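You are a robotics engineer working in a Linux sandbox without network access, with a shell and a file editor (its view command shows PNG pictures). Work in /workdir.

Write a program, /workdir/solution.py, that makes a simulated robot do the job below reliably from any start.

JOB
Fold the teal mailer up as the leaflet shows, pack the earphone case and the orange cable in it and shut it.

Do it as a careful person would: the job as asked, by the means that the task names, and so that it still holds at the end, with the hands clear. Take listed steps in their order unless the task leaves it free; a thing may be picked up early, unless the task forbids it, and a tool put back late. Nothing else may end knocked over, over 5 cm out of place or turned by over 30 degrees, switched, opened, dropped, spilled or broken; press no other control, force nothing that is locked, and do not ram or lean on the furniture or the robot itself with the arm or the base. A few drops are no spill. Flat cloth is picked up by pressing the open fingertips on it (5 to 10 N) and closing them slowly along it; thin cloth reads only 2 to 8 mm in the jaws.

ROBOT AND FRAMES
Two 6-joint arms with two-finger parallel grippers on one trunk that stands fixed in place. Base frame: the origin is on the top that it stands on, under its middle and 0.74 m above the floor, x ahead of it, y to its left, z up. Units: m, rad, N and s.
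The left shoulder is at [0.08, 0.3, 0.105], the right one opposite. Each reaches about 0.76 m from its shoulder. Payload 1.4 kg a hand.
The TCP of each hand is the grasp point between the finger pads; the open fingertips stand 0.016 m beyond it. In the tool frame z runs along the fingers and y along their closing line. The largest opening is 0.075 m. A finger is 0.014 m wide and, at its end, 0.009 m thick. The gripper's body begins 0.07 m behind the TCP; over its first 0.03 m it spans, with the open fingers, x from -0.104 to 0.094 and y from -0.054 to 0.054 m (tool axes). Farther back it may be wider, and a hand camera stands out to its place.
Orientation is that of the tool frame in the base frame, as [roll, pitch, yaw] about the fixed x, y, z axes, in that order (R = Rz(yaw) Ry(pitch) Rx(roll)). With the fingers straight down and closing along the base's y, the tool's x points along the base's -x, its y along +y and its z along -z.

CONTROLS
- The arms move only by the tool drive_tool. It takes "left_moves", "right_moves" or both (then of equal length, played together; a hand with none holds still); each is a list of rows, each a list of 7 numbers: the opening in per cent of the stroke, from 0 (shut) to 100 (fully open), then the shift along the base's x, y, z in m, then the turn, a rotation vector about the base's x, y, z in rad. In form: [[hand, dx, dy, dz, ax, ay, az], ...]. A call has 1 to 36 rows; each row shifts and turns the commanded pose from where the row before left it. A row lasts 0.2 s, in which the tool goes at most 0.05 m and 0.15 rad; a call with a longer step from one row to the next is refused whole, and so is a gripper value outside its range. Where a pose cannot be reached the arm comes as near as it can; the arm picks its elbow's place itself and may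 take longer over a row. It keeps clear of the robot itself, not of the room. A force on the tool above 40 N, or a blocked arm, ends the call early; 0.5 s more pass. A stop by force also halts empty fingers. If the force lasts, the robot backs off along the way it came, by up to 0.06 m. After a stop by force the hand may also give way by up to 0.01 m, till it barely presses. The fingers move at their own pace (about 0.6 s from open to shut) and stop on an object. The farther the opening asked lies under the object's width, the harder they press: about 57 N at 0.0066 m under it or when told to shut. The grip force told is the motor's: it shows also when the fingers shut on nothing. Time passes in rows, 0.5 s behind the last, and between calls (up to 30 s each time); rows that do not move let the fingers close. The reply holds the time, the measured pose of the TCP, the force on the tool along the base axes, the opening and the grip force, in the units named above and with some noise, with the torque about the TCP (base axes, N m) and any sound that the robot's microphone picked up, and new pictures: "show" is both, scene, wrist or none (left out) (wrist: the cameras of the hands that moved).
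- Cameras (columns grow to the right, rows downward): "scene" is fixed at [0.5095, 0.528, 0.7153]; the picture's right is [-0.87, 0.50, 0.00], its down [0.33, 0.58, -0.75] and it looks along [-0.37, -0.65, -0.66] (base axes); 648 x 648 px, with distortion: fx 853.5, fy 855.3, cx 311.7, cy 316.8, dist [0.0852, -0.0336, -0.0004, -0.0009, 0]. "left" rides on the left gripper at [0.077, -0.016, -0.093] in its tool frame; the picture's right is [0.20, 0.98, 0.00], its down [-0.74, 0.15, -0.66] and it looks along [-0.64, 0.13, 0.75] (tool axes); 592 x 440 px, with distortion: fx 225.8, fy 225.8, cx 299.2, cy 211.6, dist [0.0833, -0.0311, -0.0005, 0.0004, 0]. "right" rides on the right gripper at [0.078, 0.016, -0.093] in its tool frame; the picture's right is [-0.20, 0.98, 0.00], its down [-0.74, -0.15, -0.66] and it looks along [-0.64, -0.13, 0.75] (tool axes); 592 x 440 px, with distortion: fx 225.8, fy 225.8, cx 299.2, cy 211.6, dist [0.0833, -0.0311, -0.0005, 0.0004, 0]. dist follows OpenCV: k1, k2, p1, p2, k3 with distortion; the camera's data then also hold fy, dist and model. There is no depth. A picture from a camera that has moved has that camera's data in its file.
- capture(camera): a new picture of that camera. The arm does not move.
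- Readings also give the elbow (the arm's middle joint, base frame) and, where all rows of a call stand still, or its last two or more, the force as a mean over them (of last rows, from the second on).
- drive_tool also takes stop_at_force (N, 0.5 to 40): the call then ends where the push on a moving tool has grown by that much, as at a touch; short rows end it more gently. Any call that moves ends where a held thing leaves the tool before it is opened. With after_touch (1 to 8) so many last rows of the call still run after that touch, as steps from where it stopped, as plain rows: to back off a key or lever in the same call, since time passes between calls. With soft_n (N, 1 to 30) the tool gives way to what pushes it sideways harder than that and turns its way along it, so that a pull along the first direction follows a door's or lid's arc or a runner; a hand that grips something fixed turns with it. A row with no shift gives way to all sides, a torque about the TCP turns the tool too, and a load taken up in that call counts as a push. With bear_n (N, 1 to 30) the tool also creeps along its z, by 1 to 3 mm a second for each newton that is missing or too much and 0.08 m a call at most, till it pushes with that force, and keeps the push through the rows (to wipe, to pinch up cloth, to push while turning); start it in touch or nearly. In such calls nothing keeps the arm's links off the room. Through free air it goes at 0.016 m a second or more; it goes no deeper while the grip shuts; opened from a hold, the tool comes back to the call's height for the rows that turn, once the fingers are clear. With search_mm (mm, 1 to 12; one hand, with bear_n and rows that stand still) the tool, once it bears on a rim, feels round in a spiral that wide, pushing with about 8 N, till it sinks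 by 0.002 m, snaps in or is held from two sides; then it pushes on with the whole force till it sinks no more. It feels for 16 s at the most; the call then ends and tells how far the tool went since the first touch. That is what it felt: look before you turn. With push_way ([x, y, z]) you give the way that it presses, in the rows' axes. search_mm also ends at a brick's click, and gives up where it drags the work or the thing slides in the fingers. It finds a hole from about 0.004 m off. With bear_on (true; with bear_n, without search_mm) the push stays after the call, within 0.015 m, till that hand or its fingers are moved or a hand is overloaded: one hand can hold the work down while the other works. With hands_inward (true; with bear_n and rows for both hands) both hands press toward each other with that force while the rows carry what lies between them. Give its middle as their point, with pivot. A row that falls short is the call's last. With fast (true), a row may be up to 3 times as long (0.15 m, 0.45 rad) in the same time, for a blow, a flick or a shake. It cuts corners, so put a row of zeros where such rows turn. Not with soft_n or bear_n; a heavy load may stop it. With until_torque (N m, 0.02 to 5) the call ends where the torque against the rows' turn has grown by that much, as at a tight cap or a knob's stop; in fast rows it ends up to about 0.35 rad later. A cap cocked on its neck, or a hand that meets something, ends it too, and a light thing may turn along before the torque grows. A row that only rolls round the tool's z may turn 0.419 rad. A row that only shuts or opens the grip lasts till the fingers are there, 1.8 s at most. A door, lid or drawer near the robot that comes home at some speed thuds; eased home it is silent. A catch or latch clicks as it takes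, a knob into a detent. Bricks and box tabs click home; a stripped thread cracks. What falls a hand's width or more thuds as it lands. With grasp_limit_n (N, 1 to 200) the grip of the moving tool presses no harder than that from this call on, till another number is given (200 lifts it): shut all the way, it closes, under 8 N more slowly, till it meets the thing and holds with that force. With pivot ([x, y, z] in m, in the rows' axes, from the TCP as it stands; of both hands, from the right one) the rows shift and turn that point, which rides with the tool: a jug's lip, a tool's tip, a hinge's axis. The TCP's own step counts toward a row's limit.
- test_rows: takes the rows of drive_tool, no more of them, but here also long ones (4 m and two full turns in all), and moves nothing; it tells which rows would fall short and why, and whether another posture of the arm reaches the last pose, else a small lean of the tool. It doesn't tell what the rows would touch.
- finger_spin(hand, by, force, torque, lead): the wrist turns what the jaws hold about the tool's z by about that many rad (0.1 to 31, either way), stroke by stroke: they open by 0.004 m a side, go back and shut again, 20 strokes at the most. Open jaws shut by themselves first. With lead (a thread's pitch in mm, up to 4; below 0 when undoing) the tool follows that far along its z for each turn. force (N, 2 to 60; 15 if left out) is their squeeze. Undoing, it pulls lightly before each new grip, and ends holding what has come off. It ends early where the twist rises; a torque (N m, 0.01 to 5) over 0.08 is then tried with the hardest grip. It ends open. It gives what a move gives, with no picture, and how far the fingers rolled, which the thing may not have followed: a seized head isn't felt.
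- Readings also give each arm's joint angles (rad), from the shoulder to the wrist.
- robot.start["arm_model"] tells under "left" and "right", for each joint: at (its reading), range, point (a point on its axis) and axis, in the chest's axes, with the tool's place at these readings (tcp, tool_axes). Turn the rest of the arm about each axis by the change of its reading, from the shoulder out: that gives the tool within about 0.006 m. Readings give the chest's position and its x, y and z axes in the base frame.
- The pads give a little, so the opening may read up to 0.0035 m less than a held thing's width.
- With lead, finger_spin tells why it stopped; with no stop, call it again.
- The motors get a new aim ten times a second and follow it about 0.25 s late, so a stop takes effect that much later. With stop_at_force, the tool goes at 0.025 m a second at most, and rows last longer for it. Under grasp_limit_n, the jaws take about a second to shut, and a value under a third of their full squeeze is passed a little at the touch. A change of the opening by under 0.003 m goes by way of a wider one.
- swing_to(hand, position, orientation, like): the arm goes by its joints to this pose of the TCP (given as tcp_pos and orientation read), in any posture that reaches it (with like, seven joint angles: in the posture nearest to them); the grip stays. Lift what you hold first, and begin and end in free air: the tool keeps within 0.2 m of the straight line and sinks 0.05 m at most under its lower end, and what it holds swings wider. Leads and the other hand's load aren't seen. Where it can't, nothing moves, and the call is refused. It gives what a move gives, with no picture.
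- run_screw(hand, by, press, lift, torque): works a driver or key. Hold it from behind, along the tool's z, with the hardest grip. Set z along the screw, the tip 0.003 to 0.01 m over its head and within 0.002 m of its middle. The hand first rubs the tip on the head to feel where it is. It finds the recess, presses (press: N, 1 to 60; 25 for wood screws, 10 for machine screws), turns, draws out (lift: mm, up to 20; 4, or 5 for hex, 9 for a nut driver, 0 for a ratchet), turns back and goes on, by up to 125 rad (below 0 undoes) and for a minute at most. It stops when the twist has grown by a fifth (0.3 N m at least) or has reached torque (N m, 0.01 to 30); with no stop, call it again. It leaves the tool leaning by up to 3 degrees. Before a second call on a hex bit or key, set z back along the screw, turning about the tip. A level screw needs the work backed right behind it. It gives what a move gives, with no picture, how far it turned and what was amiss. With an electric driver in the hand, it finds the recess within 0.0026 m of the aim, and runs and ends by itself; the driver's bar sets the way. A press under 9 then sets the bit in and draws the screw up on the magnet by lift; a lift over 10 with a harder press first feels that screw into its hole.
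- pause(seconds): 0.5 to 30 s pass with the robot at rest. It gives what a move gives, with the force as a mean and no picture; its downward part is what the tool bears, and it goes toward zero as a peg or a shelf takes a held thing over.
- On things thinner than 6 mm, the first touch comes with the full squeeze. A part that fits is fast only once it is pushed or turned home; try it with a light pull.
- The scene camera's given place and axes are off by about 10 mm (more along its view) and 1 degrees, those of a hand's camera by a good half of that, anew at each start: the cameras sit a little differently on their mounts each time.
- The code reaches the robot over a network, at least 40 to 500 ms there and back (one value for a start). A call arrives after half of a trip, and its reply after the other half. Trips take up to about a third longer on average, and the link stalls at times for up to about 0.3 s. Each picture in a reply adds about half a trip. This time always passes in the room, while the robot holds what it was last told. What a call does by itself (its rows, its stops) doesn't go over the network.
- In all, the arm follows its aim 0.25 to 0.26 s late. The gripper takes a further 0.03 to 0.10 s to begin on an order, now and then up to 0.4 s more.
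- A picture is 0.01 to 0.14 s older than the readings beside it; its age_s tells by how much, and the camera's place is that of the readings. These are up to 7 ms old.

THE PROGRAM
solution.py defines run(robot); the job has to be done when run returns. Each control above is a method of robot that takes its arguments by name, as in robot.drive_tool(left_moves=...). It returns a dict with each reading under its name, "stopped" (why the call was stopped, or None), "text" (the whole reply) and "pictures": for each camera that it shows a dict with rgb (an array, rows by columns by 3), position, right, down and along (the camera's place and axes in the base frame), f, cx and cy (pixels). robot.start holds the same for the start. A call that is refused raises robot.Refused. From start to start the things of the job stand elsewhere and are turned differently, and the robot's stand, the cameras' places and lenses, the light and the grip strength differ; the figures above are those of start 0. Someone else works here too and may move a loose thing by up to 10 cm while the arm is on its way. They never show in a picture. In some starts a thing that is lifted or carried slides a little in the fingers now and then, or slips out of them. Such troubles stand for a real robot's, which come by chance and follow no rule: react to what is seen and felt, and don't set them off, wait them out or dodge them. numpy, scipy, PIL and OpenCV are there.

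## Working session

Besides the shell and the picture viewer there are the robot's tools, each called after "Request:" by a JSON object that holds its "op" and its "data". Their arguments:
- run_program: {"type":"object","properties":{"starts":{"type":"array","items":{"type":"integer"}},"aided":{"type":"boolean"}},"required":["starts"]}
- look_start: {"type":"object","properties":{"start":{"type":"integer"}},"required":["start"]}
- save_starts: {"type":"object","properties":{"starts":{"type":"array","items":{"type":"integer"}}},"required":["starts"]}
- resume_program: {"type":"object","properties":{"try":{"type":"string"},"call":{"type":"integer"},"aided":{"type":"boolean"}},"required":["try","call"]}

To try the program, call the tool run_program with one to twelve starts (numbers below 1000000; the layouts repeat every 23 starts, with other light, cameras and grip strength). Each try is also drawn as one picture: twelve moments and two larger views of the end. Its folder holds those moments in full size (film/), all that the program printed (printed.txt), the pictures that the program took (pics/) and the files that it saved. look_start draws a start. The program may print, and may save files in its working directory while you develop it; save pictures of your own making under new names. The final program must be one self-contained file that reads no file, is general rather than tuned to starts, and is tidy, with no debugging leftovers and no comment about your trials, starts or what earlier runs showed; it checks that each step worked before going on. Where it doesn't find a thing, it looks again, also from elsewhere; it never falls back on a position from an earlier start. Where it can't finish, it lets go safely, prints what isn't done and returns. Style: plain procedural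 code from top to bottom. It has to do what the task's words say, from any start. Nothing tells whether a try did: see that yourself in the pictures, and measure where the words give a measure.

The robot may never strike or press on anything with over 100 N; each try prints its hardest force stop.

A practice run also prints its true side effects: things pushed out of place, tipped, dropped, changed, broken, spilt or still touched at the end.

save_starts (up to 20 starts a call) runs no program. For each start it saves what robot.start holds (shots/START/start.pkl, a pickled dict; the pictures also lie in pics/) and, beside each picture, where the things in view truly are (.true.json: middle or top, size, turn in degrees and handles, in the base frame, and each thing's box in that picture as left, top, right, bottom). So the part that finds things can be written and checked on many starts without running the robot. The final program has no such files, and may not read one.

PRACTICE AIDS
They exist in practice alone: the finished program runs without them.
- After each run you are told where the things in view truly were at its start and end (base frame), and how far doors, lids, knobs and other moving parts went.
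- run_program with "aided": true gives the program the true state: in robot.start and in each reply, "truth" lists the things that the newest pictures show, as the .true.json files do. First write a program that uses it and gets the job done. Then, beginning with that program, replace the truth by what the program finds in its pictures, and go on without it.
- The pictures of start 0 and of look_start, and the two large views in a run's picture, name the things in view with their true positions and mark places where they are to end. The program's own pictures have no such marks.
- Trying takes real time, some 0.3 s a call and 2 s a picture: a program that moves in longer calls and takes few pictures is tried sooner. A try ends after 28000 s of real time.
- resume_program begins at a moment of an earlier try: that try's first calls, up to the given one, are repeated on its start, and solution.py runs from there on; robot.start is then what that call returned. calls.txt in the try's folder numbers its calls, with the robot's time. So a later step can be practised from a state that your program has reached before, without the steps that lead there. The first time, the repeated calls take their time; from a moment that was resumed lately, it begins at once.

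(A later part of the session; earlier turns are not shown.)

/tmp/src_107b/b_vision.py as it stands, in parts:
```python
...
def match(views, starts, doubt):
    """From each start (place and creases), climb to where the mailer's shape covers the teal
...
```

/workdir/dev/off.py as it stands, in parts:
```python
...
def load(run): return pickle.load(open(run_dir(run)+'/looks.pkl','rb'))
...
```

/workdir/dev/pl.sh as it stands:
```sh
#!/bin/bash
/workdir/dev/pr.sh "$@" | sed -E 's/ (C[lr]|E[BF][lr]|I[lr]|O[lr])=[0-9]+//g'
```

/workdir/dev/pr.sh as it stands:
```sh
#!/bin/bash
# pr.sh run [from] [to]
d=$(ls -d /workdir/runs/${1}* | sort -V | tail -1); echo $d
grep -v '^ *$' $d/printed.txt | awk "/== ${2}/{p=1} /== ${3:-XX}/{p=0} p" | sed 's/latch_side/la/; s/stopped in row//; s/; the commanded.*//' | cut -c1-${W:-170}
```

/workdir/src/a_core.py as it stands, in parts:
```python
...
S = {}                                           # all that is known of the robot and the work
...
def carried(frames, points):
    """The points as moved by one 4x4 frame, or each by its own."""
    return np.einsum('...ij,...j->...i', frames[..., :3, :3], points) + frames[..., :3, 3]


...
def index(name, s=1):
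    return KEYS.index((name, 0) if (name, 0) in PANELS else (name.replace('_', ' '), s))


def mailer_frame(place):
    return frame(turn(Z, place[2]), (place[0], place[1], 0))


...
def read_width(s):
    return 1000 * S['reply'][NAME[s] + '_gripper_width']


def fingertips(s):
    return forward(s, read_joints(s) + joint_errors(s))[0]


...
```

View /tmp/m.png

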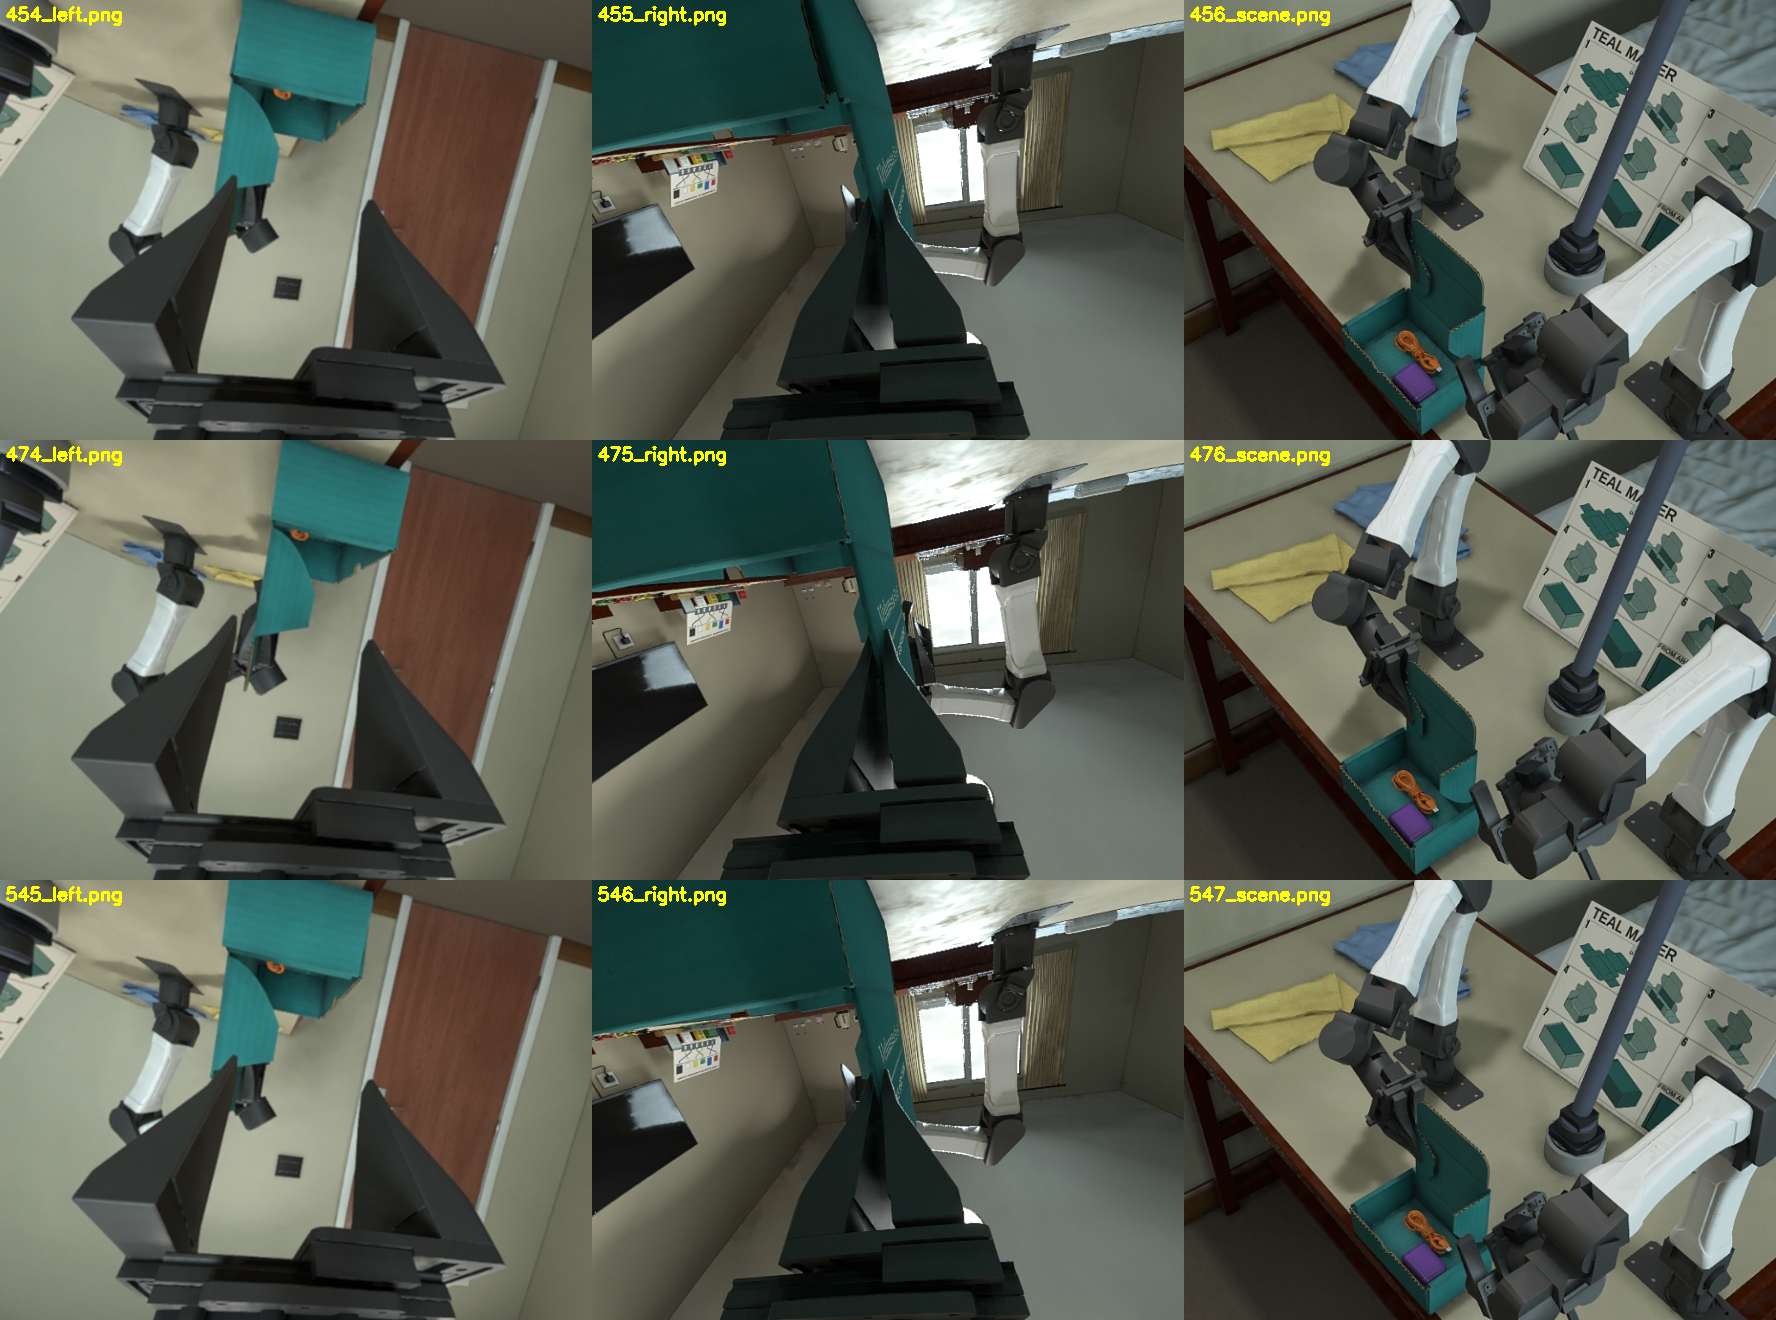

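```bash
cd /workdir; cat dev/off.py; cat > /tmp/g.py <<'E'
exec(open('/workdir/dev/off.py').read())
import glob
for d in sorted(glob.glob('/workdir/runs/108_*')):
    L=pickle.load(open(d+'/looks.pkl','rb'))
    for i,l in enumerate(L):
        if l['tag'] in('fold_wings:17','break_tuck:20'):
            S.update(L[min(i+1,len(L)-1)]['state']); st=dict(S); S['reply']=l['reply']
            S['place']=L[i+1]['state']['place'] if l['tag']=='fold_wings:17' else l['state']['place']
            T=np.linalg.inv(mailer_frame(S['place']))@fingertips(-1)
            tilt=np.degrees(np.arccos(-T[2,2]))
            face=lambda x:carried(T,np.array([x,0,-88.]))
            a,b=face(-104),face(0)
            v=np.interp([200,215],[b[2],a[2]],[b[1],a[1]])
            print(d[-3:],l['tag'],l['n'],'tip',T[:3,3].round(),'tilt %.0f'%tilt,'top',a.round(),'v@200,215',v.round(),'T %.0f'%L[i+1]['state']['angles'][index('tuck')], 'w%.1f'%read_width(-1))
E
python3 /tmp/g.py
```

```text
"""offline helpers for the new program"""
import sys,pickle,glob,json,time,os,numpy as np,cv2
from PIL import Image
np.set_printoptions(precision=1,suppress=True,linewidth=200)
exec(''.join(open(f).read() for f in sorted(glob.glob('/workdir/src/[a-y]_*.py'))))
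exec(open('/workdir/dev/truth.py').read())
class Bot: pass
def run_dir(r): return sorted(glob.glob(f'/workdir/runs/{r}*'))[-1]
def start_from(st):
    b=Bot(); b.start=st; begin(b); S['angles']=np.zeros(len(KEYS))
def draw(view,place=None,angles=None,scale=1):
    im=np.clip(np.dstack(view['rgb'])-6,0,255); im=(255*(im/255)**0.7); im[view['hidden']>0]=im[view['hidden']>0]*0.7+[50,0,50]
    im=cv2.resize(im.astype(np.uint8),None,fx=scale,fy=scale,interpolation=cv2.INTER_CUBIC)
    if place is not False:
        fr=folded(S['angles'] if angles is None else angles,S['place'] if place is None else place)[0]
        r=visible_rim(view,camera(view)[0],fr)
        for p,f in zip(r[2],r[5]): cv2.circle(im,tuple(np.round((p+.5)*scale-.5).astype(int)),1,(255,255,0) if f else (255,0,0),-1)
    return im
def sheet(ims,c=3,w=592,name='/tmp/a.png'):
    h=int(w*440/592); out=[]
    for i in ims:
        k=min(w/i.shape[1],h/i.shape[0]); i=cv2.resize(i,None,fx=k,fy=k,interpolation=cv2.INTER_AREA if k<1 else cv2.INTER_CUBIC)[:h,:w]
        o=np.zeros((h,w,3),np.uint8); o[:i.shape[0],:i.shape[1]]=i; out.append(o)
    c=min(c,len(out)); out+=[out[0]*0]*(-len(out)%c)
    Image.fromarray(np.vstack([np.hstack(out[i:i+c]) for i in range(0,len(out),c)])).save(name)
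def load(run): return pickle.load(open(run_dir(run)+'/looks.pkl','rb'))
def restore(l,state=True):
    if state: S.update(__import__('copy').deepcopy(l['state']))
    S['reply']=l['reply']
    return [make_view(s,{**p,'rgb':cv2.imdecode(p['rgb'],-1)}) for s,p in l['raw']]
def rectify(view,T,u,v,k=6,z=3):
    g=np.moveaxis(np.mgrid[u[0]:u[1]:1/k,v[0]:v[1]:1/k],0,-1); P=carried(T,np.dstack([g,np.full(g.shape[:2],z)]))
    px=project(view,camera(view)[0],P)[0]
    return (255*(np.clip(np.dstack([pick(c,px) for c in view['rgb']])-6,0,255)/255)**0.6).astype(np.uint8)
def true_of(l):
    p,a,by=l['true']; return p,np.where(np.isnan(a),l['state']['angles'],a)
def plain(view):
    im=np.clip(np.dstack(view['rgb'])-6,0,255); return (255*(im/255)**0.6).astype(np.uint8)
def crop(view,im,place,angles,m=25):
    fr=folded(angles,place)[0]; px,d=project(view,camera(view)[0],carried(fr[RIM_PANEL],RIM)); px=px[d>20]
    h,w=view['teal'].shape; k=im.shape[1]/w
    a=np.clip(px.min(0)-m,0,[w-40,h-40]); b=np.clip(px.max(0)+m,a+40,[w,h]); a,b=(k*a).astype(int),(k*b).astype(int)
    return im[a[1]:b[1],a[0]:b[0]]
211 fold_wings:17 418 tip [-61. -59. 107.] tilt 70 top [ -64. -107.  234.] v@200,215 [-119. -114.] T 0 w4.3
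211 break_tuck:20 437 tip [-61. -56. 107.] tilt 71 top [ -65. -105.  234.] v@200,215 [-117. -112.] T 48 w4.4
211 break_tuck:20 457 tip [-55. -55. 108.] tilt 71 top [ -63. -104.  235.] v@200,215 [-116. -111.] T 48 w4.3
211 fold_wings:17 495 tip [-60. -54. 109.] tilt 70 top [ -64. -102.  236.] v@200,215 [-115. -110.] T 62 w4.6
211 break_tuck:20 515 tip [-55. -52. 109.] tilt 71 top [ -63. -100.  236.] v@200,215 [-113. -107.] T 61 w4.6
212 fold_wings:17 424 tip [-62. -50. 110.] tilt 70 top [-65. -97. 238.] v@200,215 [-111. -106.] T 3 w5.2
212 break_tuck:20 444 tip [-53. -52. 110.] tilt 69 top [-59. -98. 239.] v@200,215 [-112. -107.] T -1 w5.4
212 break_tuck:20 464 tip [-47. -55. 110.] tilt 68 top [-52. -98. 239.] v@200,215 [-114. -108.] T 0 w4.9
212 break_tuck:20 484 tip [-45. -54. 110.] tilt 68 top [-51. -95. 240.] v@200,215 [-112. -105.] T -1 w5.1
212 fold_wings:17 515 tip [-56. -57. 109.] tilt 71 top [ -60. -106.  236.] v@200,215 [-119. -113.] T 0 w4.0
212 break_tuck:20 535 tip [-53. -57. 109.] tilt 71 top [ -59. -105.  236.] v@200,215 [-118. -112.] T 49 w4.0
212 fold_wings:17 583 tip [-54. -60. 110.] tilt 70 top [ -55. -107.  238.] v@200,215 [-121. -115.] T 67 w4.3
212 break_tuck:20 603 tip [-48. -60. 109.] tilt 70 top [ -51. -107.  237.] v@200,215 [-121. -115.] T 70 w4.3
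213 fold_wings:17 426 tip [-62. -54. 110.] tilt 70 top [ -63. -101.  238.] v@200,215 [-115. -110.] T 3 w5.8
213 break_tuck:20 446 tip [-59. -54. 110.] tilt 70 top [ -61. -100.  238.] v@200,215 [-114. -109.] T 62 w5.6
213 fold_wings:17 494 tip [-59. -56. 109.] tilt 70 top [ -61. -103.  237.] v@200,215 [-117. -111.] T 68 w4.1
213 break_tuck:20 514 tip [-54. -57. 110.] tilt 70 top [ -60. -103.  238.] v@200,215 [-117. -112.] T 67 w4.0
214 fold_wings:17 426 tip [-60. -56. 109.] tilt 70 top [ -63. -102.  237.] v@200,215 [-116. -110.] T 3 w4.3
214 break_tuck:20 445 tip [-58. -54. 108.] tilt 70 top [ -63. -100.  236.] v@200,215 [-113. -108.] T 56 w4.3
214 break_tuck:20 465 tip [-52. -55. 109.] tilt 69 top [ -60. -100.  237.] v@200,215 [-114. -109.] T 48 w4.3
214 fold_wings:17 509 tip [-52. -57. 109.] tilt 70 top [ -52. -104.  237.] v@200,215 [-118. -112.] T 57 w4.7
214 break_tuck:20 529 tip [-47. -57. 109.] tilt 70 top [ -50. -104.  237.] v@200,215 [-118. -112.] T 58 w4.7
215 fold_wings:17 433 tip [-60. -55. 112.] tilt 70 top [ -62. -102.  239.] v@200,215 [-117. -111.] T 3 w5.3
215 break_tuck:20 453 tip [-58. -56. 111.] tilt 69 top [ -61. -101.  240.] v@200,215 [-117. -111.] T 47 w5.5
215 fold_wings:17 502 tip [-57. -60. 110.] tilt 70 top [ -58. -107.  238.] v@200,215 [-121. -115.] T 59 w3.9
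215 break_tuck:20 522 tip [-53. -61. 110.] tilt 70 top [ -57. -107.  238.] v@200,215 [-121. -116.] T 69 w4.0
216 fold_wings:17 463 tip [-62. -55. 108.] tilt 70 top [ -64. -102.  236.] v@200,215 [-115. -109.] T 4 w4.8
216 break_tuck:20 483 tip [-61. -53. 108.] tilt 70 top [ -65. -101.  236.] v@200,215 [-114. -108.] T 56 w5.1
217 fold_wings:17 424 tip [-62. -57. 113.] tilt 70 top [ -64. -104.  241.] v@200,215 [-119. -114.] T 4 w4.5
217 break_tuck:20 444 tip [-58. -59. 114.] tilt 70 top [ -62. -105.  243.] v@200,215 [-121. -115.] T 53 w4.1
217 break_tuck:20 464 tip [-53. -61. 116.] tilt 69 top [ -61. -105.  244.] v@200,215 [-122. -116.] T 45 w4.1
217 fold_wings:17 502 tip [-60. -59. 112.] tilt 70 top [ -62. -105.  240.] v@200,215 [-120. -115.] T 51 w4.4
217 break_tuck:20 522 tip [-57. -60. 114.] tilt 69 top [ -60. -106.  242.] v@200,215 [-122. -116.] T 52 w4.5
217 fold_wings:17 570 tip [-51. -56. 113.] tilt 70 top [ -50. -104.  240.] v@200,215 [-118. -113.] T 52 w4.7
217 break_tuck:20 590 tip [-48. -57. 113.] tilt 70 top [ -49. -104.  241.] v@200,215 [-119. -113.] T 52 w4.7
218 fold_wings:17 463 tip [-60. -56. 109.] tilt 70 top [ -64. -103.  237.] v@200,215 [-116. -111.] T 4 w4.4
218 break_tuck:20 483 tip [-57. -56. 109.] tilt 70 top [ -63. -103.  237.] v@200,215 [-116. -111.] T 52 w4.2
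219 fold_wings:17 428 tip [-61. -57. 110.] tilt 70 top [ -65. -104.  237.] v@200,215 [-118. -112.] T 3 w4.6
219 break_tuck:20 448 tip [-61. -56. 109.] tilt 70 top [ -66. -103.  237.] v@200,215 [-117. -111.] T 48 w4.6
219 break_tuck:20 468 tip [-57. -56. 110.] tilt 70 top [ -66. -103.  238.] v@200,215 [-116. -111.] T 46 w4.6
219 fold_wings:17 511 tip [-60. -56. 109.] tilt 70 top [ -63. -104.  237.] v@200,215 [-117. -112.] T 56 w4.5
219 break_tuck:20 531 tip [-55. -56. 110.] tilt 70 top [ -62. -104.  237.] v@200,215 [-117. -112.] T 55 w4.5
220 fold_wings:17 424 tip [-64. -56. 110.] tilt 70 top [ -66. -104.  237.] v@200,215 [-117. -112.] T 1 w4.6
220 break_tuck:20 444 tip [-62. -56. 110.] tilt 70 top [ -66. -103.  237.] v@200,215 [-117. -112.] T 53 w4.5
220 fold_wings:17 493 tip [-62. -57. 111.] tilt 70 top [ -65. -105.  239.] v@200,215 [-118. -113.] T 70 w4.5
220 break_tuck:20 513 tip [-58. -59. 110.] tilt 70 top [ -64. -106.  238.] v@200,215 [-120. -114.] T 71 w4.5
224 fold_wings:17 514 tip [-65. -56. 111.] tilt 70 top [ -68. -103.  239.] v@200,215 [-117. -112.] T 28 w4.5
224 break_tuck:20 534 tip [-63. -57. 111.] tilt 70 top [ -68. -104.  239.] v@200,215 [-118. -113.] T 57 w4.8
224 break_tuck:20 554 tip [-59. -57. 111.] tilt 70 top [ -67. -103.  239.] v@200,215 [-118. -112.] T 51 w4.8
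224 fold_wings:17 597 tip [-63. -62. 111.] tilt 70 top [ -66. -110.  239.] v@200,215 [-124. -118.] T 55 w3.6
224 break_tuck:20 617 tip [-56. -64. 111.] tilt 70 top [ -63. -111.  239.] v@200,215 [-125. -119.] T 55 w4.0
```

```bash
cd /workdir; W=220 dev/pl.sh 108_start212 lid | sed -n 25,60p | grep -c REACH; grep -n REACH runs/108_start212/printed.txt | tail -5 | cut -c1-200; grep -v '^ *$' runs/107_start204/printed.txt | head -20; ls runs/107_start204/film; tail -5 runs/107_start204/calls.txt; ls runs/107_start204/pics/*.png | xargs -n1 basename | awk -F_ '$1>380' | tr '\n' ' '
```

```text
0
Trouble in clearing the way: the earphone case is not in the hand
Trouble in shutting the lid: the tuck flap is not held in
Trouble in shutting the lid: the mailer has been moved
Trouble in shutting the lid: the mailer has been moved
Trouble in shutting the lid: the mailer has been moved
Trouble in shutting the lid: right hand out of reach, approached as far as the arm can: row 1 (row 1: the arm would meet the other arm; short by 0.019 m and 0.07 rad)
Not done: shutting the lid
00_0s.png
01_88s.png
02_206s.png
03_351s.png
04_434s.png
05_520s.png
06_565s.png
07_621s.png
08_695s.png
09_733s.png
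10_767s.png
11_821s.png
548 807.6 s drive_tool
549 810.1 s drive_tool
550 812.8 s drive_tool
551 814.5 s drive_tool
552 821.3 s drive_tool
382_left.png 388_left.png 389_right.png 390_scene.png 397_left.png 400_left.png 401_right.png 402_scene.png 405_left.png 406_right.png 407_scene.png 412_right.png 418_left.png 419_right.png 420_scene.png 427_right.png 430_left.png 431_right.png 432_scene.png 435_left.png 436_right.png 437_scene.png 440_left.png 441_right.png 442_scene.png 463_left.png 464_right.png 465_scene.png 483_left.png 484_right.png 485_scene.png 499_left.png 500_right.png 501_scene.png 508_left.png 509_right.png 510_scene.png 513_left.png 514_right.png 515_scene.png 518_left.png 519_right.png 520_scene.png 527_left.png 528_right.png 529_scene.png 532_left.png 533_right.png 534_scene.png 537_left.png 538_right.png 539_scene.png 546_left.png 547_right.png 548_scene.png 551_left.png 552_right.png 553_scene.png 556_left.png 557_right.png 558_scene.png 565_left.png 566_right.png 567_scene.png 570_left.png 571_right.png 572_scene.png 
```

```bash
cd /workdir; python3 - <<'E'
import cv2,numpy as np
ims=[]
for n in ('454_left','474_left','494_left','514_left','545_left','565_left'):
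    im=cv2.imread(f'runs/108_start212/pics/{n}.png')[20:300,180:400]
    im=(255*(im/255.)**0.7).astype(np.uint8)
    im=cv2.resize(im,None,fx=2.6,fy=2.6,interpolation=cv2.INTER_CUBIC)[::-1,::-1].copy()
    cv2.putText(im,n,(5,20),0,0.7,(0,255,255),2); ims.append(im)
cv2.imwrite('/tmp/m.png',np.vstack([np.hstack(ims[:3]),np.hstack(ims[3:])]))
E
```

```text
(no output)
```

View /tmp/m.png

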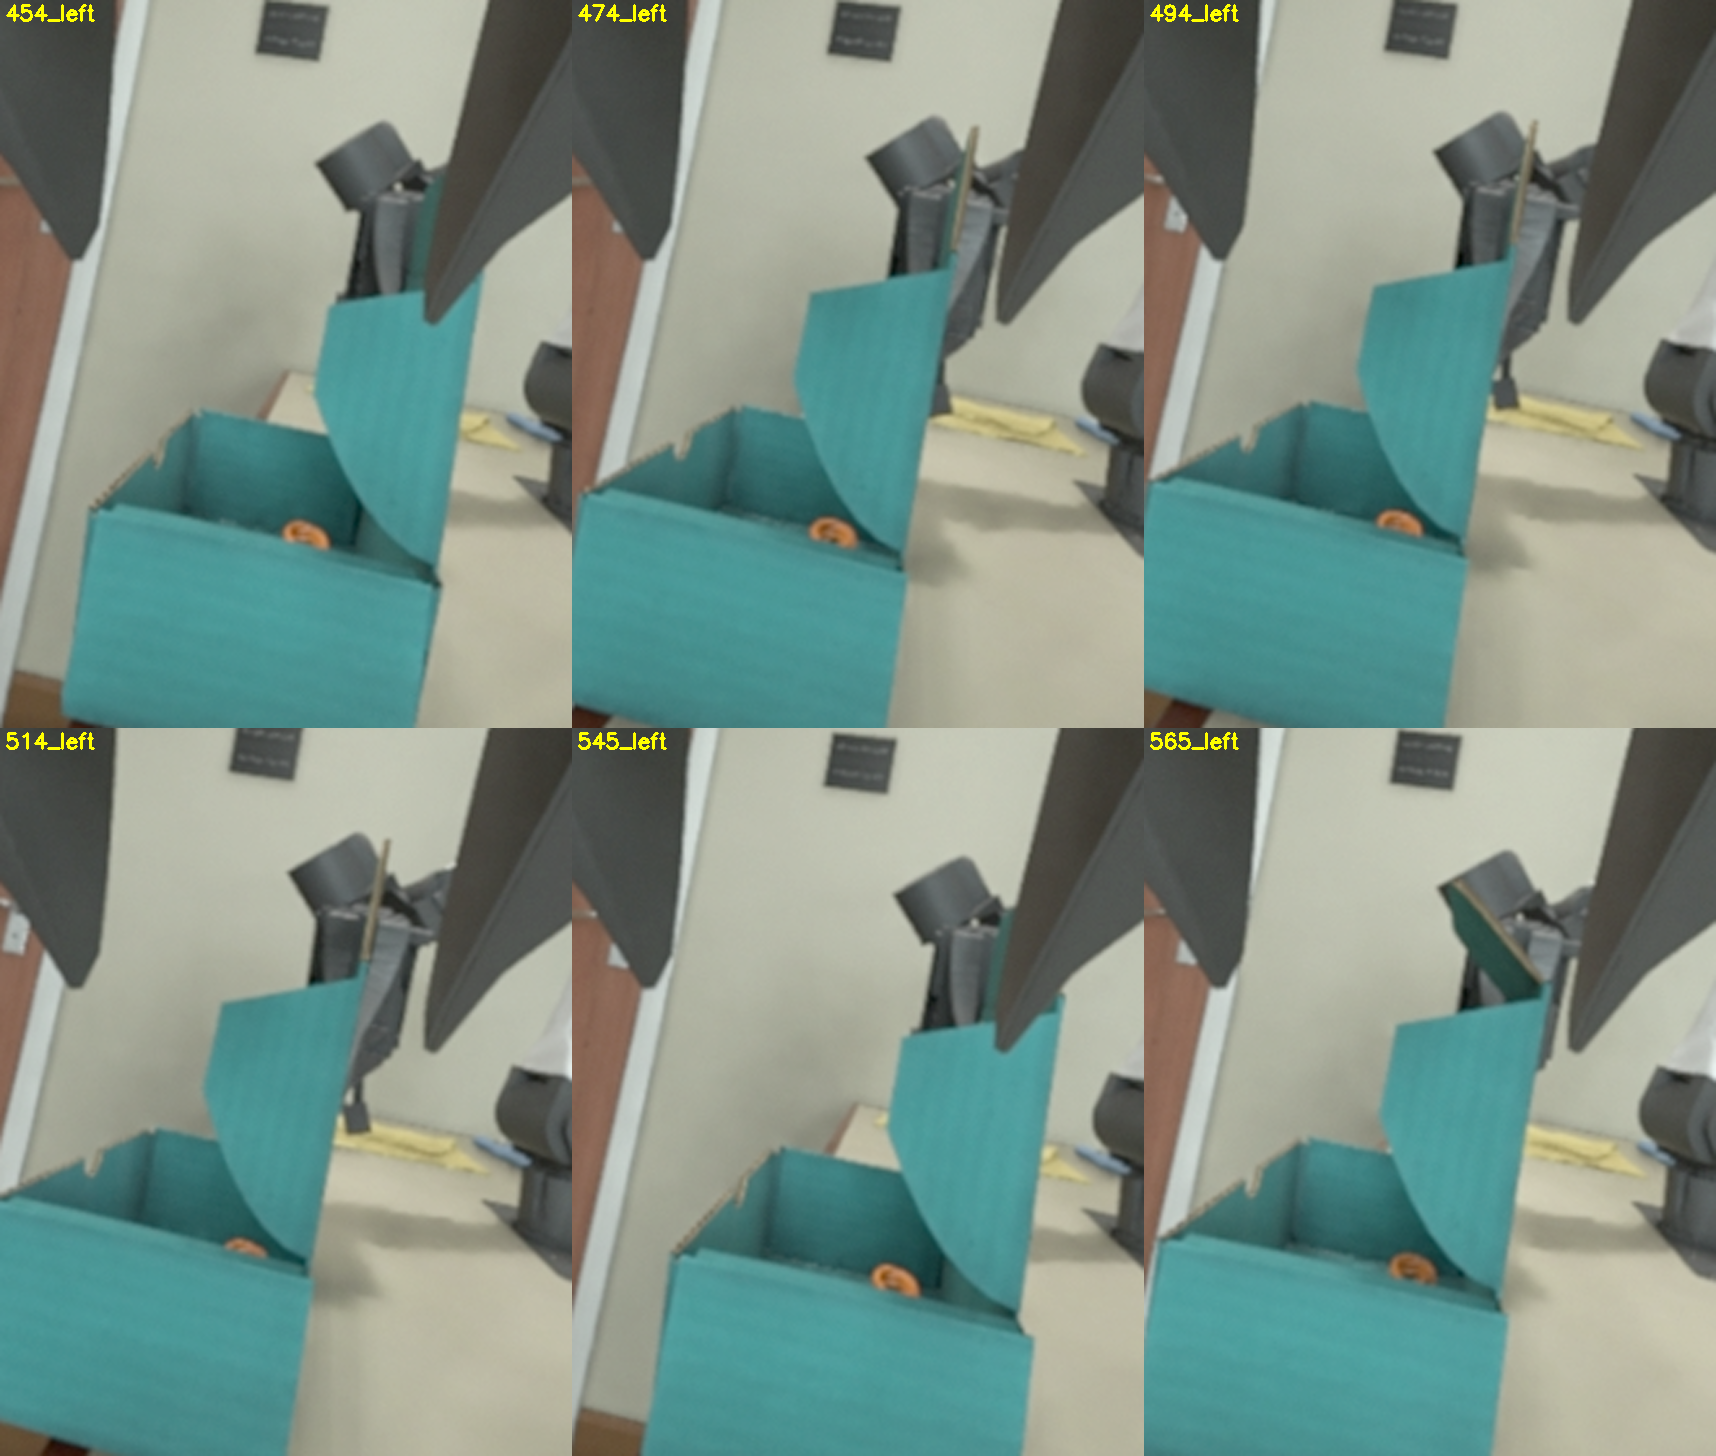

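```bash
cd /workdir; python3 - <<'E'
import cv2,numpy as np
ims=[]
for r,n in (('108_start212','456_scene'),('108_start212','476_scene'),('108_start212','547_scene'),('108_start212','567_scene'),('107_start204','465_scene'),('107_start204','485_scene')):
    im=cv2.imread(f'runs/{r}/pics/{n}.png')
    im=im[260:440,170:340] if '212' in r else im[200:480,150:415]
    im=(255*(im/255.)**0.55).astype(np.uint8)
    im=cv2.resize(im,(600,636),interpolation=cv2.INTER_CUBIC)
    cv2.putText(im,r[-3:]+' '+n,(5,20),0,0.7,(0,255,255),2); ims.append(im)
cv2.imwrite('/tmp/m.png',np.vstack([np.hstack(ims[:3]),np.hstack(ims[3:])]))
E
```

```text
(no output)
```

View /tmp/m.png

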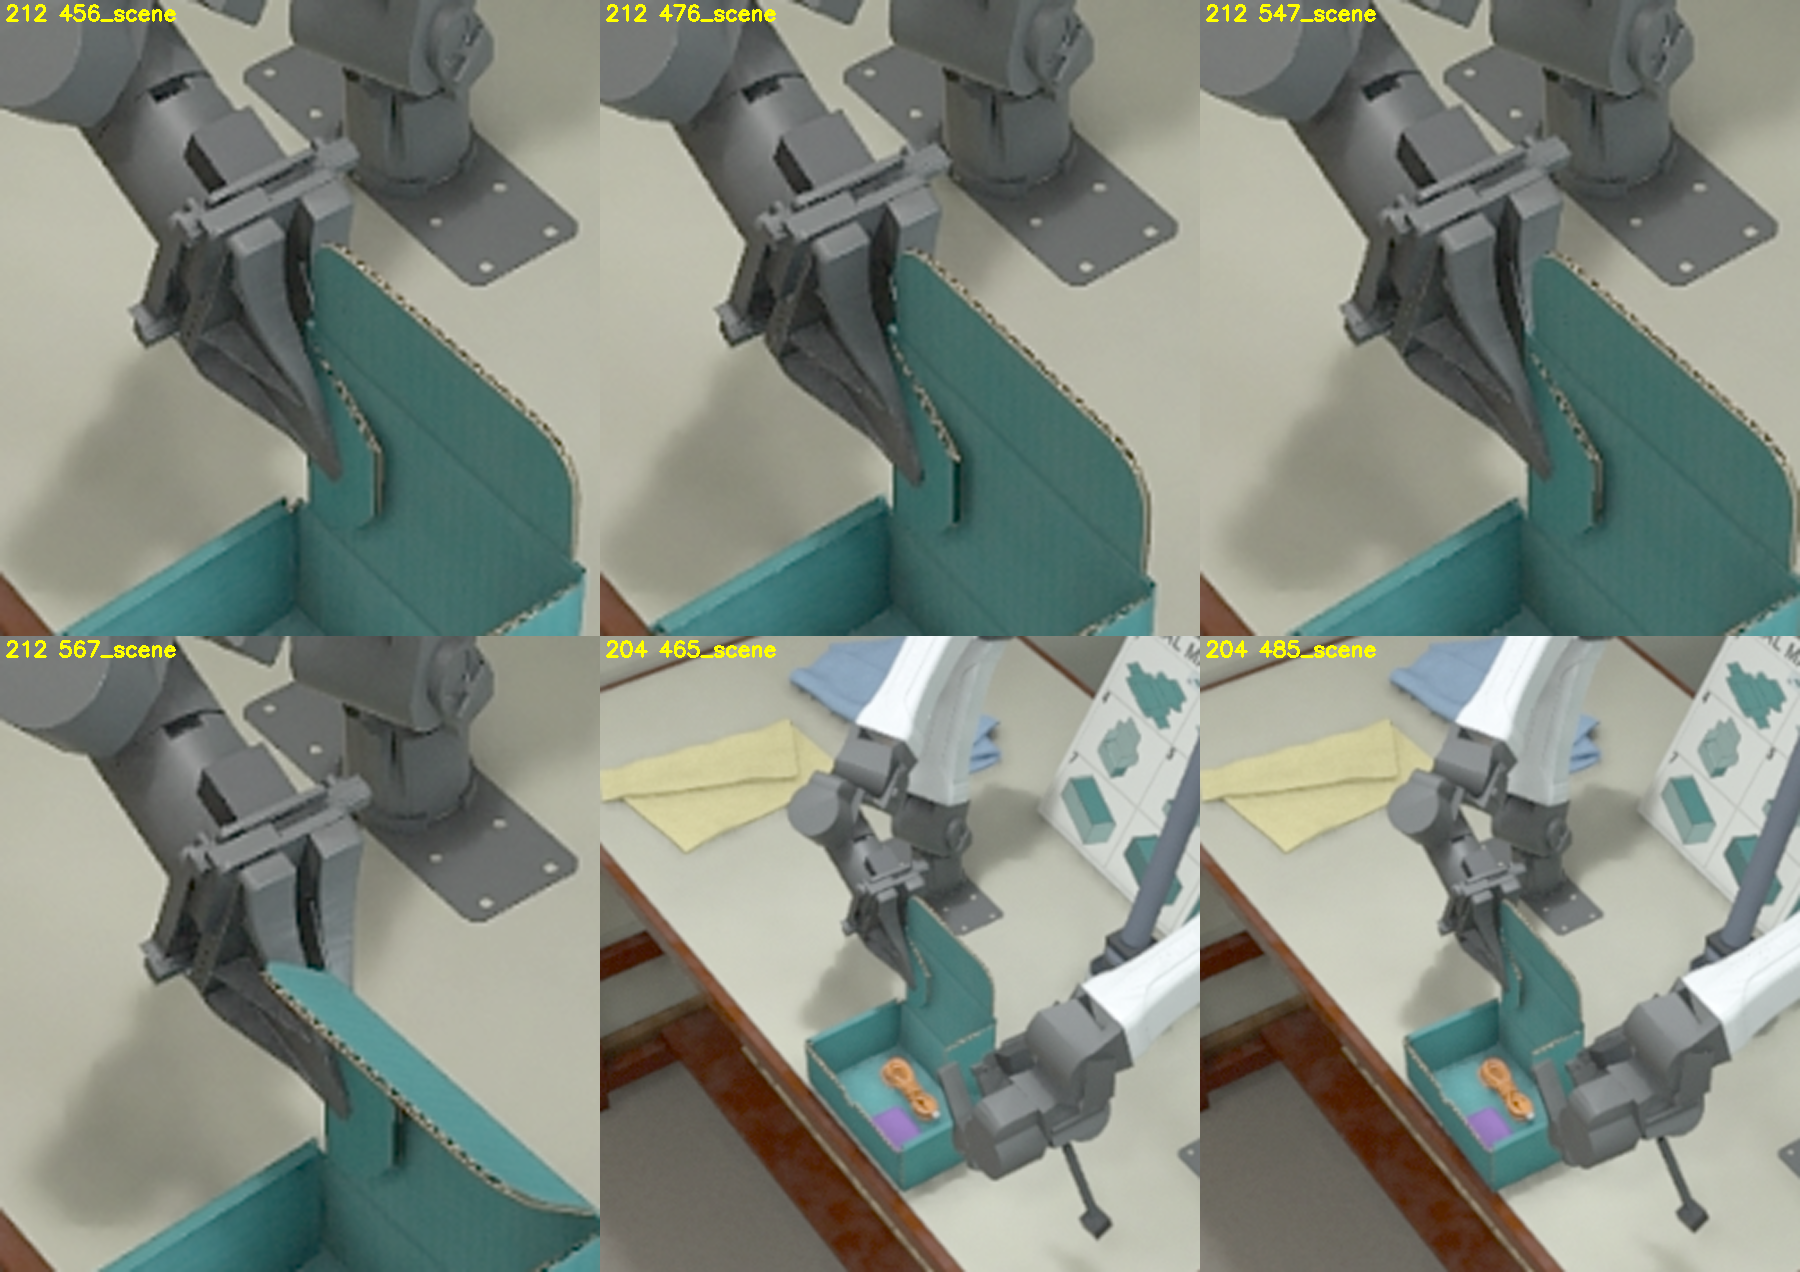

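```bash
cd /workdir; grep -v '^ *$' runs/108_start224/printed.txt | grep -v REACH | grep -n -B14 -A22 "passed its limit" | sed -E 's/ (C[lr]|E[BF][lr])=[0-9]+//g' | cut -c1-170; W=200 dev/pl.sh 108_start217 lid | grep -v REACH | grep -B16 -A8 "blocked"
```

```text
149-[247] raise_side:16 l(1,139,96) e(1,0,-1) w0 |   
150-[248] carry:6 l(-3,139,95) e(-3,-1,-2) w0 r(59,-50,22) e(2,-4,0) w3 |   
151-[252] LOOK raise_side:21 300,20,13 B=87 F=88 Il=6 L=3 Ol=58 Wr=19 [0.83]
152-[253] raise_side:23 l(0,104,78) e(0,-1,-2) w75 r(57,-50,14) e(0,-4,-8) w3 |   
153-[254] raise_side:26 l(-8,71,61) e(0,0,-2) w61 |   
154-[255] latch_side:10 l(-9,70,58) e(1,0,2) w59 t34 g0 sumnan |   
155-[256] release_front:1 r(38,-132,99) e(-2,-2,-1) w30 |   
156-[257] latch_side:12 r(23,-172,121) e(1,0,-4) w74 t0 g0 sumnan |   
157-[261] LOOK latch_side:13 307,19,14 B=86 F=90 Il=20 Ol=91 Wr=18 [0.9]
158-[262] latch_side:15 l(-14,72,50) e(-2,2,-2) w55 t24 g0 sumnan |   
159-[263] curl_down:1 l(-12,75,34) e(3,-3,-2) w32 |   
160-[264] latch_side:22 l(-8,78,34) e(7,-8,2) w27 t-3 g0 sumnan |   
161-[265] latch_side:23 l(-15,76,35) e(0,-13,3) w8 t-1 g36 sumnan |   
162-[266] latch_side:25 l(-14,67,35) e(1,-26,2) w10 t-5 g42 sumnan |   
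163:   STOP stopped in row 4 (left hand): the force on the tool passed its limit at 40 N (the readings are from after the 
164-   HEARD click, click
165-[268] latch_side:26 l(-19,61,33) e(-4,-36,0) w11 t-7 g46 sumnan |   
166-[269] latch_side:29 l(-16,71,34) e(-1,-18,3) w9 t-2 g38 sumnan |   
167-[270] latch_side:33 l(-1,84,68) e(0,8,-11) w38 t5 g0 sumnan |   
168-[271] latch_side:36 l(25,177,117) e(3,5,-8) w75 t-2 g0 sumnan |   
169-[275] LOOK latch_side:37 307,-2,11 B=86 F=89 Il=103 Ol=83 Wl=2 Wr=18 [0.88]
170-[276] press_side:8 l(4,94,64) e(4,7,-2) w0 |   
171-[277] press_side:10 l(-1,93,72) e(-1,6,-8) w0 |   
172-[278] press_side:12 l(25,178,117) e(3,6,-8) w75 |   
173-[282] LOOK roll_side:14 307,-2,11 B=86 F=90 Il=95 Ol=87 Wr=18 [0.89]
174-== sideR 282 t458
175-[283] settle:7 l(23,177,117) e(1,6,-8) w75 |   
176-[284] settle:7 l(25,178,115) e(3,6,-10) w75 |   
177-[285] settle:7 r(26,-150,125) e(1,-1,0) w74 |   
178-[286] settle:7 r(25,-149,125) e(0,0,0) w74 |   
179-[287] grip_front:3 l(56,46,87) e(-2,1,2) w75 |   
180-[291] LOOK check_unmoved:2 307,-2,11 B=87 F=90 Il=95 L=-2 Ol=85 Wr=18 [0.87]
181-[292] grip_front:5 l(57,44,24) e(-1,-1,2) w2 |   
182-[296] LOOK grip_front:6 304,0,9 B=88 F=86 Il=95 Ol=84 Or=2 T=2 Wr=21 [0.72]
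183-[297] carry:6 l(60,45,24) e(2,0,2) w2 r(0,-220,99) e(0,0,-1) w0 |   
184-[301] LOOK make_way:4 311,-15,-1 B=87 F=86 Il=95 Ol=85 Wr=21 [0.72]
185-[302] flatten_wing:7 r(-67,-118,120) e(-3,1,-1) w0 |   
[515] insist:4 l(-29,0,183) e(-8,-5,8) w0 r(-52,-60,112) e(8,-1,0) w4 |   
[516] insist:4 l(-28,0,180) e(-6,-5,10) w0 r(-52,-61,112) e(8,-2,0) w4 |   
[517] break_tuck:17 l(-58,28,232) e(1,-2,-2) w0 r(-57,-60,114) e(3,-2,2) w4 |   
[518] break_tuck:19 l(-14,169,152) e(1,-1,2) w75 |   
[522] LOOK break_tuck:20 309,1,3 B=86 F=86 L=5 T=52 Wl=102 Wr=172 [0.82]
   BREAK 1.3 True 51.991825615783306
[523] take_corner:6 l(-61,5,208) e(1,0,2) w40 |   
[524] insist:4 l(-55,5,197) e(1,0,3) w54 |   
[525] insist:4 l(-53,5,183) e(-1,0,-3) w62 |   
[526] insist:4 l(-51,5,173) e(-1,0,-3) w67 |   
[527] insist:4 l(-50,6,164) e(-1,1,-2) w70 |   
[528] insist:4 l(-49,5,159) e(1,0,0) w71 |   
[529] insist:4 l(-49,5,157) e(1,0,4) w71 |   
[530] insist:4 l(-45,4,160) e(2,-1,5) w58 |   
[531] insist:4 l(-43,4,163) e(3,-1,4) w46 |   
   STOP  3 (left hand): the held thing left the tool
   STOP  4 (left hand): the arm was blocked
[533] take_corner:8 l(-42,-4,179) e(4,-9,20) w42 |   
[534] release_wing:4 r(-39,-159,139) e(-2,1,0) w56 |   
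[535] take_corner:10 l(-41,0,160) e(6,-5,4) w40 r(14,-168,151) e(-1,2,1) w75 |   
[539] LOOK take_corner:11 310,-3,0 B=86 F=86 L=14 T=95 Wl=103 Wr=105 [0.85]
[540] take_corner:15 l(-70,177,172) e(-2,7,-22) w60 |   
Trouble in shutting the lid: the tuck flap is not held in
[541] withdraw:16 l(-80,236,210) e(-1,4,-21) w75 |   
[542] withdraw:16 r(25,-214,211) e(-1,3,-2) w75 |   
```

```bash
cd /workdir; python3 - <<'E'
import glob,re,numpy as np
for d in sorted(glob.glob('runs/*_start*'),key=lambda d:(int(d.split('/')[1].split('_')[0]),d)):
    if int(d.split('/')[1].split('_')[0])<98: continue
    try: T=open(d+'/printed.txt').read().split('\n')
    except: continue
    last={};stage='';out=[]
    for l in T:
        if l.startswith('== '): stage=l.split()[1]
        m=re.match(r'\s+SPOT (earphone case|orange cable) \[\s*([-\d.]+)\s+([-\d.]+)\s+([-\d.]+)',l)
        if m:
            p=np.array(m.groups()[1:],float); k=m.group(1)
            if k in last and 22<np.hypot(*(p-last[k])[:2])<125 and not (abs(p[0]-230)<10 and abs(p[1]-305)<12): out.append(f'{stage} {k[-5:]} {last[k]}->{p}')
            last[k]=p
        if 'Trouble' in l and ('moved' in l or 'not in the hand' in l or 'reach' in l): out.append(stage+' '+l[11:90])
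    if out: print(d,out)
print(len([d for d in glob.glob('runs/*_start*') if int(d.split('/')[1].split('_')[0])>=98]))
E
cat dev/clear.py; python3 - <<'E'
import json,glob
for d in sorted(glob.glob('/workdir/shots/*'),key=lambda d:int(d.split('/')[-1])):
    o={}
    for f in glob.glob(d+'/**/*.true.json',recursive=True):
        j=json.load(open(f)); j=j if isinstance(j,list) else j.get('things',j)
        for t in j:
            if t['name'] in('earphone case','orange cable'): o[t['name']]=[round(1000*x) for x in t['centre'][:2]]+[round((t['yaw']-90)%180)]
    if int(d.split('/')[-1])<23: print(d.split('/')[-1],o)
E
```

```text
runs/100_start100 ['cable cable [ 120. -433.  180.]->[ 143.7 -422.7   24.1]']
runs/100_start92 ['cable cable [ 118. -438.   90.]->[ 150.2 -437.3    4.1]']
runs/100_start94 ['park clearing the way: the earphone case is not in the hand', 'park  case [152.4 231.6 104. ]->[226.5 232.2 109.4]']
runs/100_start96 ['park clearing the way: the earphone case is not in the hand', 'park  case [152.8 195.6 126.9]->[248.8 221.  119.1]']
runs/100_start98 ['cable cable [ 115. -421.  180.]->[ 142.  -433.   155.9]']
runs/101_start109 ['park clearing the way: the earphone case is not in the hand', 'park  case [163. 212.  90.]->[177. 162.  90.]']
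runs/101_start110 ['sideR rolling the right wall: right hand out of reach, approached as far as the arm c']
runs/105_start110 ['sideR rolling the right wall: the mailer has been moved']
runs/106_start116 ['case  case [208.2 342.6  26.6]->[198.1 365.7 111.8]']
runs/106_start123 ['case packing the earphone case: the earphone case is not in the hand']
runs/106_start155 ['lift lifting the lid: right hand out of reach, approached as far as the arm can: row', 'lift lifting the lid: right hand out of reach, approached as far as the arm can: row', 'lift lifting the lid: right hand out of reach, approached as far as the arm can: row']
runs/107_start199 [' packing the earphone case: the earphone case is not in the hand']
runs/107_start201 [' shutting the lid: the mailer has been moved', ' shutting the lid: right hand out of reach, approached as far as the arm can: ro', ' shutting the lid: right hand out of reach, approached as far as the arm can: ro']
runs/107_start202 [' packing the earphone case: the earphone case is not in the hand']
runs/107_start203 [' clearing the way: the earphone case is not in the hand']
runs/107_start204 [' clearing the way: the earphone case is not in the hand', ' shutting the lid: the mailer has been moved', ' shutting the lid: the mailer has been moved', ' shutting the lid: the mailer has been moved', ' shutting the lid: right hand out of reach, approached as far as the arm can: ro']
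runs/108_start215 ['cable cable [ 164.1 -413.8    8.1]->[ 144.8 -428.9   22.2]']
runs/108_start216 ['case  case [331.1  43.2  86.8]->[326.  16.  90.]', 'cable cable [ 168. -443.  180.]->[ 140.9 -438.5  167.7]']
runs/108_start218 ['case  case [333.  46.  90.]->[331.  12.  90.]']
runs/108_start221 ['case packing the earphone case: the earphone case is not in the hand', 'case  case [230.3 305.4 100.3]->[158.9 262.6 100.8]', 'case packing the earphone case: no grip is in reach', 'case packing the earphone case: no grip is in reach', 'case packing the earphone case: no grip is in reach', 'case packing the earphone case: no grip is in reach']
69
_CX=pickle.load(open('/workdir/dev/coll.pkl','rb'))
def _seg(P,a,b):
    d=b-a; t=np.clip(((P-a)*d).sum(-1)/(d*d).sum(-1),0,1); return np.linalg.norm(P-a-t[...,None]*d,axis=-1)
def clearance(s,q):
    tips,_,links=forward(s,q); m=np.diag([1,s,1,1.]); T=m@tips@m; H=carried(links,S['arm'][s]['points'])*[1,s,1]
    x=_CX; C=x[:-6].reshape(-1,4); h,r2,r3,r4,r5,cx=x[-6:]
    P=np.r_[C[:,:3]@T[:3,:3].T+T[:3,3],H[4:6]]; R=np.r_[C[:,3],r4,r5]
    d=np.r_[_seg(P,np.array([cx,300,-50.]),np.array([cx,300,h]))-R,_seg(P,H[1],H[2])-R-r2,_seg(P,np.zeros(3),np.array([0,0,800.]))-R-r3]
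    return -4*np.log(np.exp(-np.clip(d,-200,400)/4).sum())
0 {'earphone case': [202, 185, 13], 'orange cable': [159, -437, 96]}
1 {'earphone case': [202, 360, 21]}
2 {'earphone case': [153, 230, 14], 'orange cable': [181, -431, 106]}
3 {'earphone case': [152, 198, 4], 'orange cable': [210, -423, 102]}
4 {'earphone case': [141, 194, 39], 'orange cable': [242, -416, 108]}
5 {'earphone case': [168, 185, 30], 'orange cable': [144, -433, 64]}
6 {'earphone case': [165, 182, 2], 'orange cable': [152, -439, 66]}
7 {'earphone case': [153, 225, 5], 'orange cable': [188, -385, 64]}
8 {'earphone case': [196, 221, 175], 'orange cable': [142, -425, 115]}
9 {'earphone case': [128, 187, 39], 'orange cable': [155, -442, 78]}
10 {'earphone case': [114, 174, 168], 'orange cable': [206, -419, 125]}
11 {'earphone case': [147, 177, 167], 'orange cable': [149, -448, 111]}
12 {'earphone case': [196, 227, 164], 'orange cable': [254, -411, 92]}
13 {'earphone case': [140, 186, 178], 'orange cable': [196, -425, 94]}
14 {'earphone case': [205, 201, 23], 'orange cable': [211, -439, 98]}
15 {'earphone case': [208, 341, 171], 'orange cable': [255, -263, 80]}
16 {'earphone case': [148, 215, 8], 'orange cable': [228, -438, 88]}
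17 {'earphone case': [151, 207, 0], 'orange cable': [187, -385, 72]}
18 {'orange cable': [213, -431, 91]}
19 {'earphone case': [131, 174, 163], 'orange cable': [136, -447, 91]}
20 {'earphone case': [157, 198, 19], 'orange cable': [184, -409, 80]}
21 {'earphone case': [174, 173, 21], 'orange cable': [136, -423, 63]}
22 {'earphone case': [115, 187, 171], 'orange cable': [161, -430, 58]}
```

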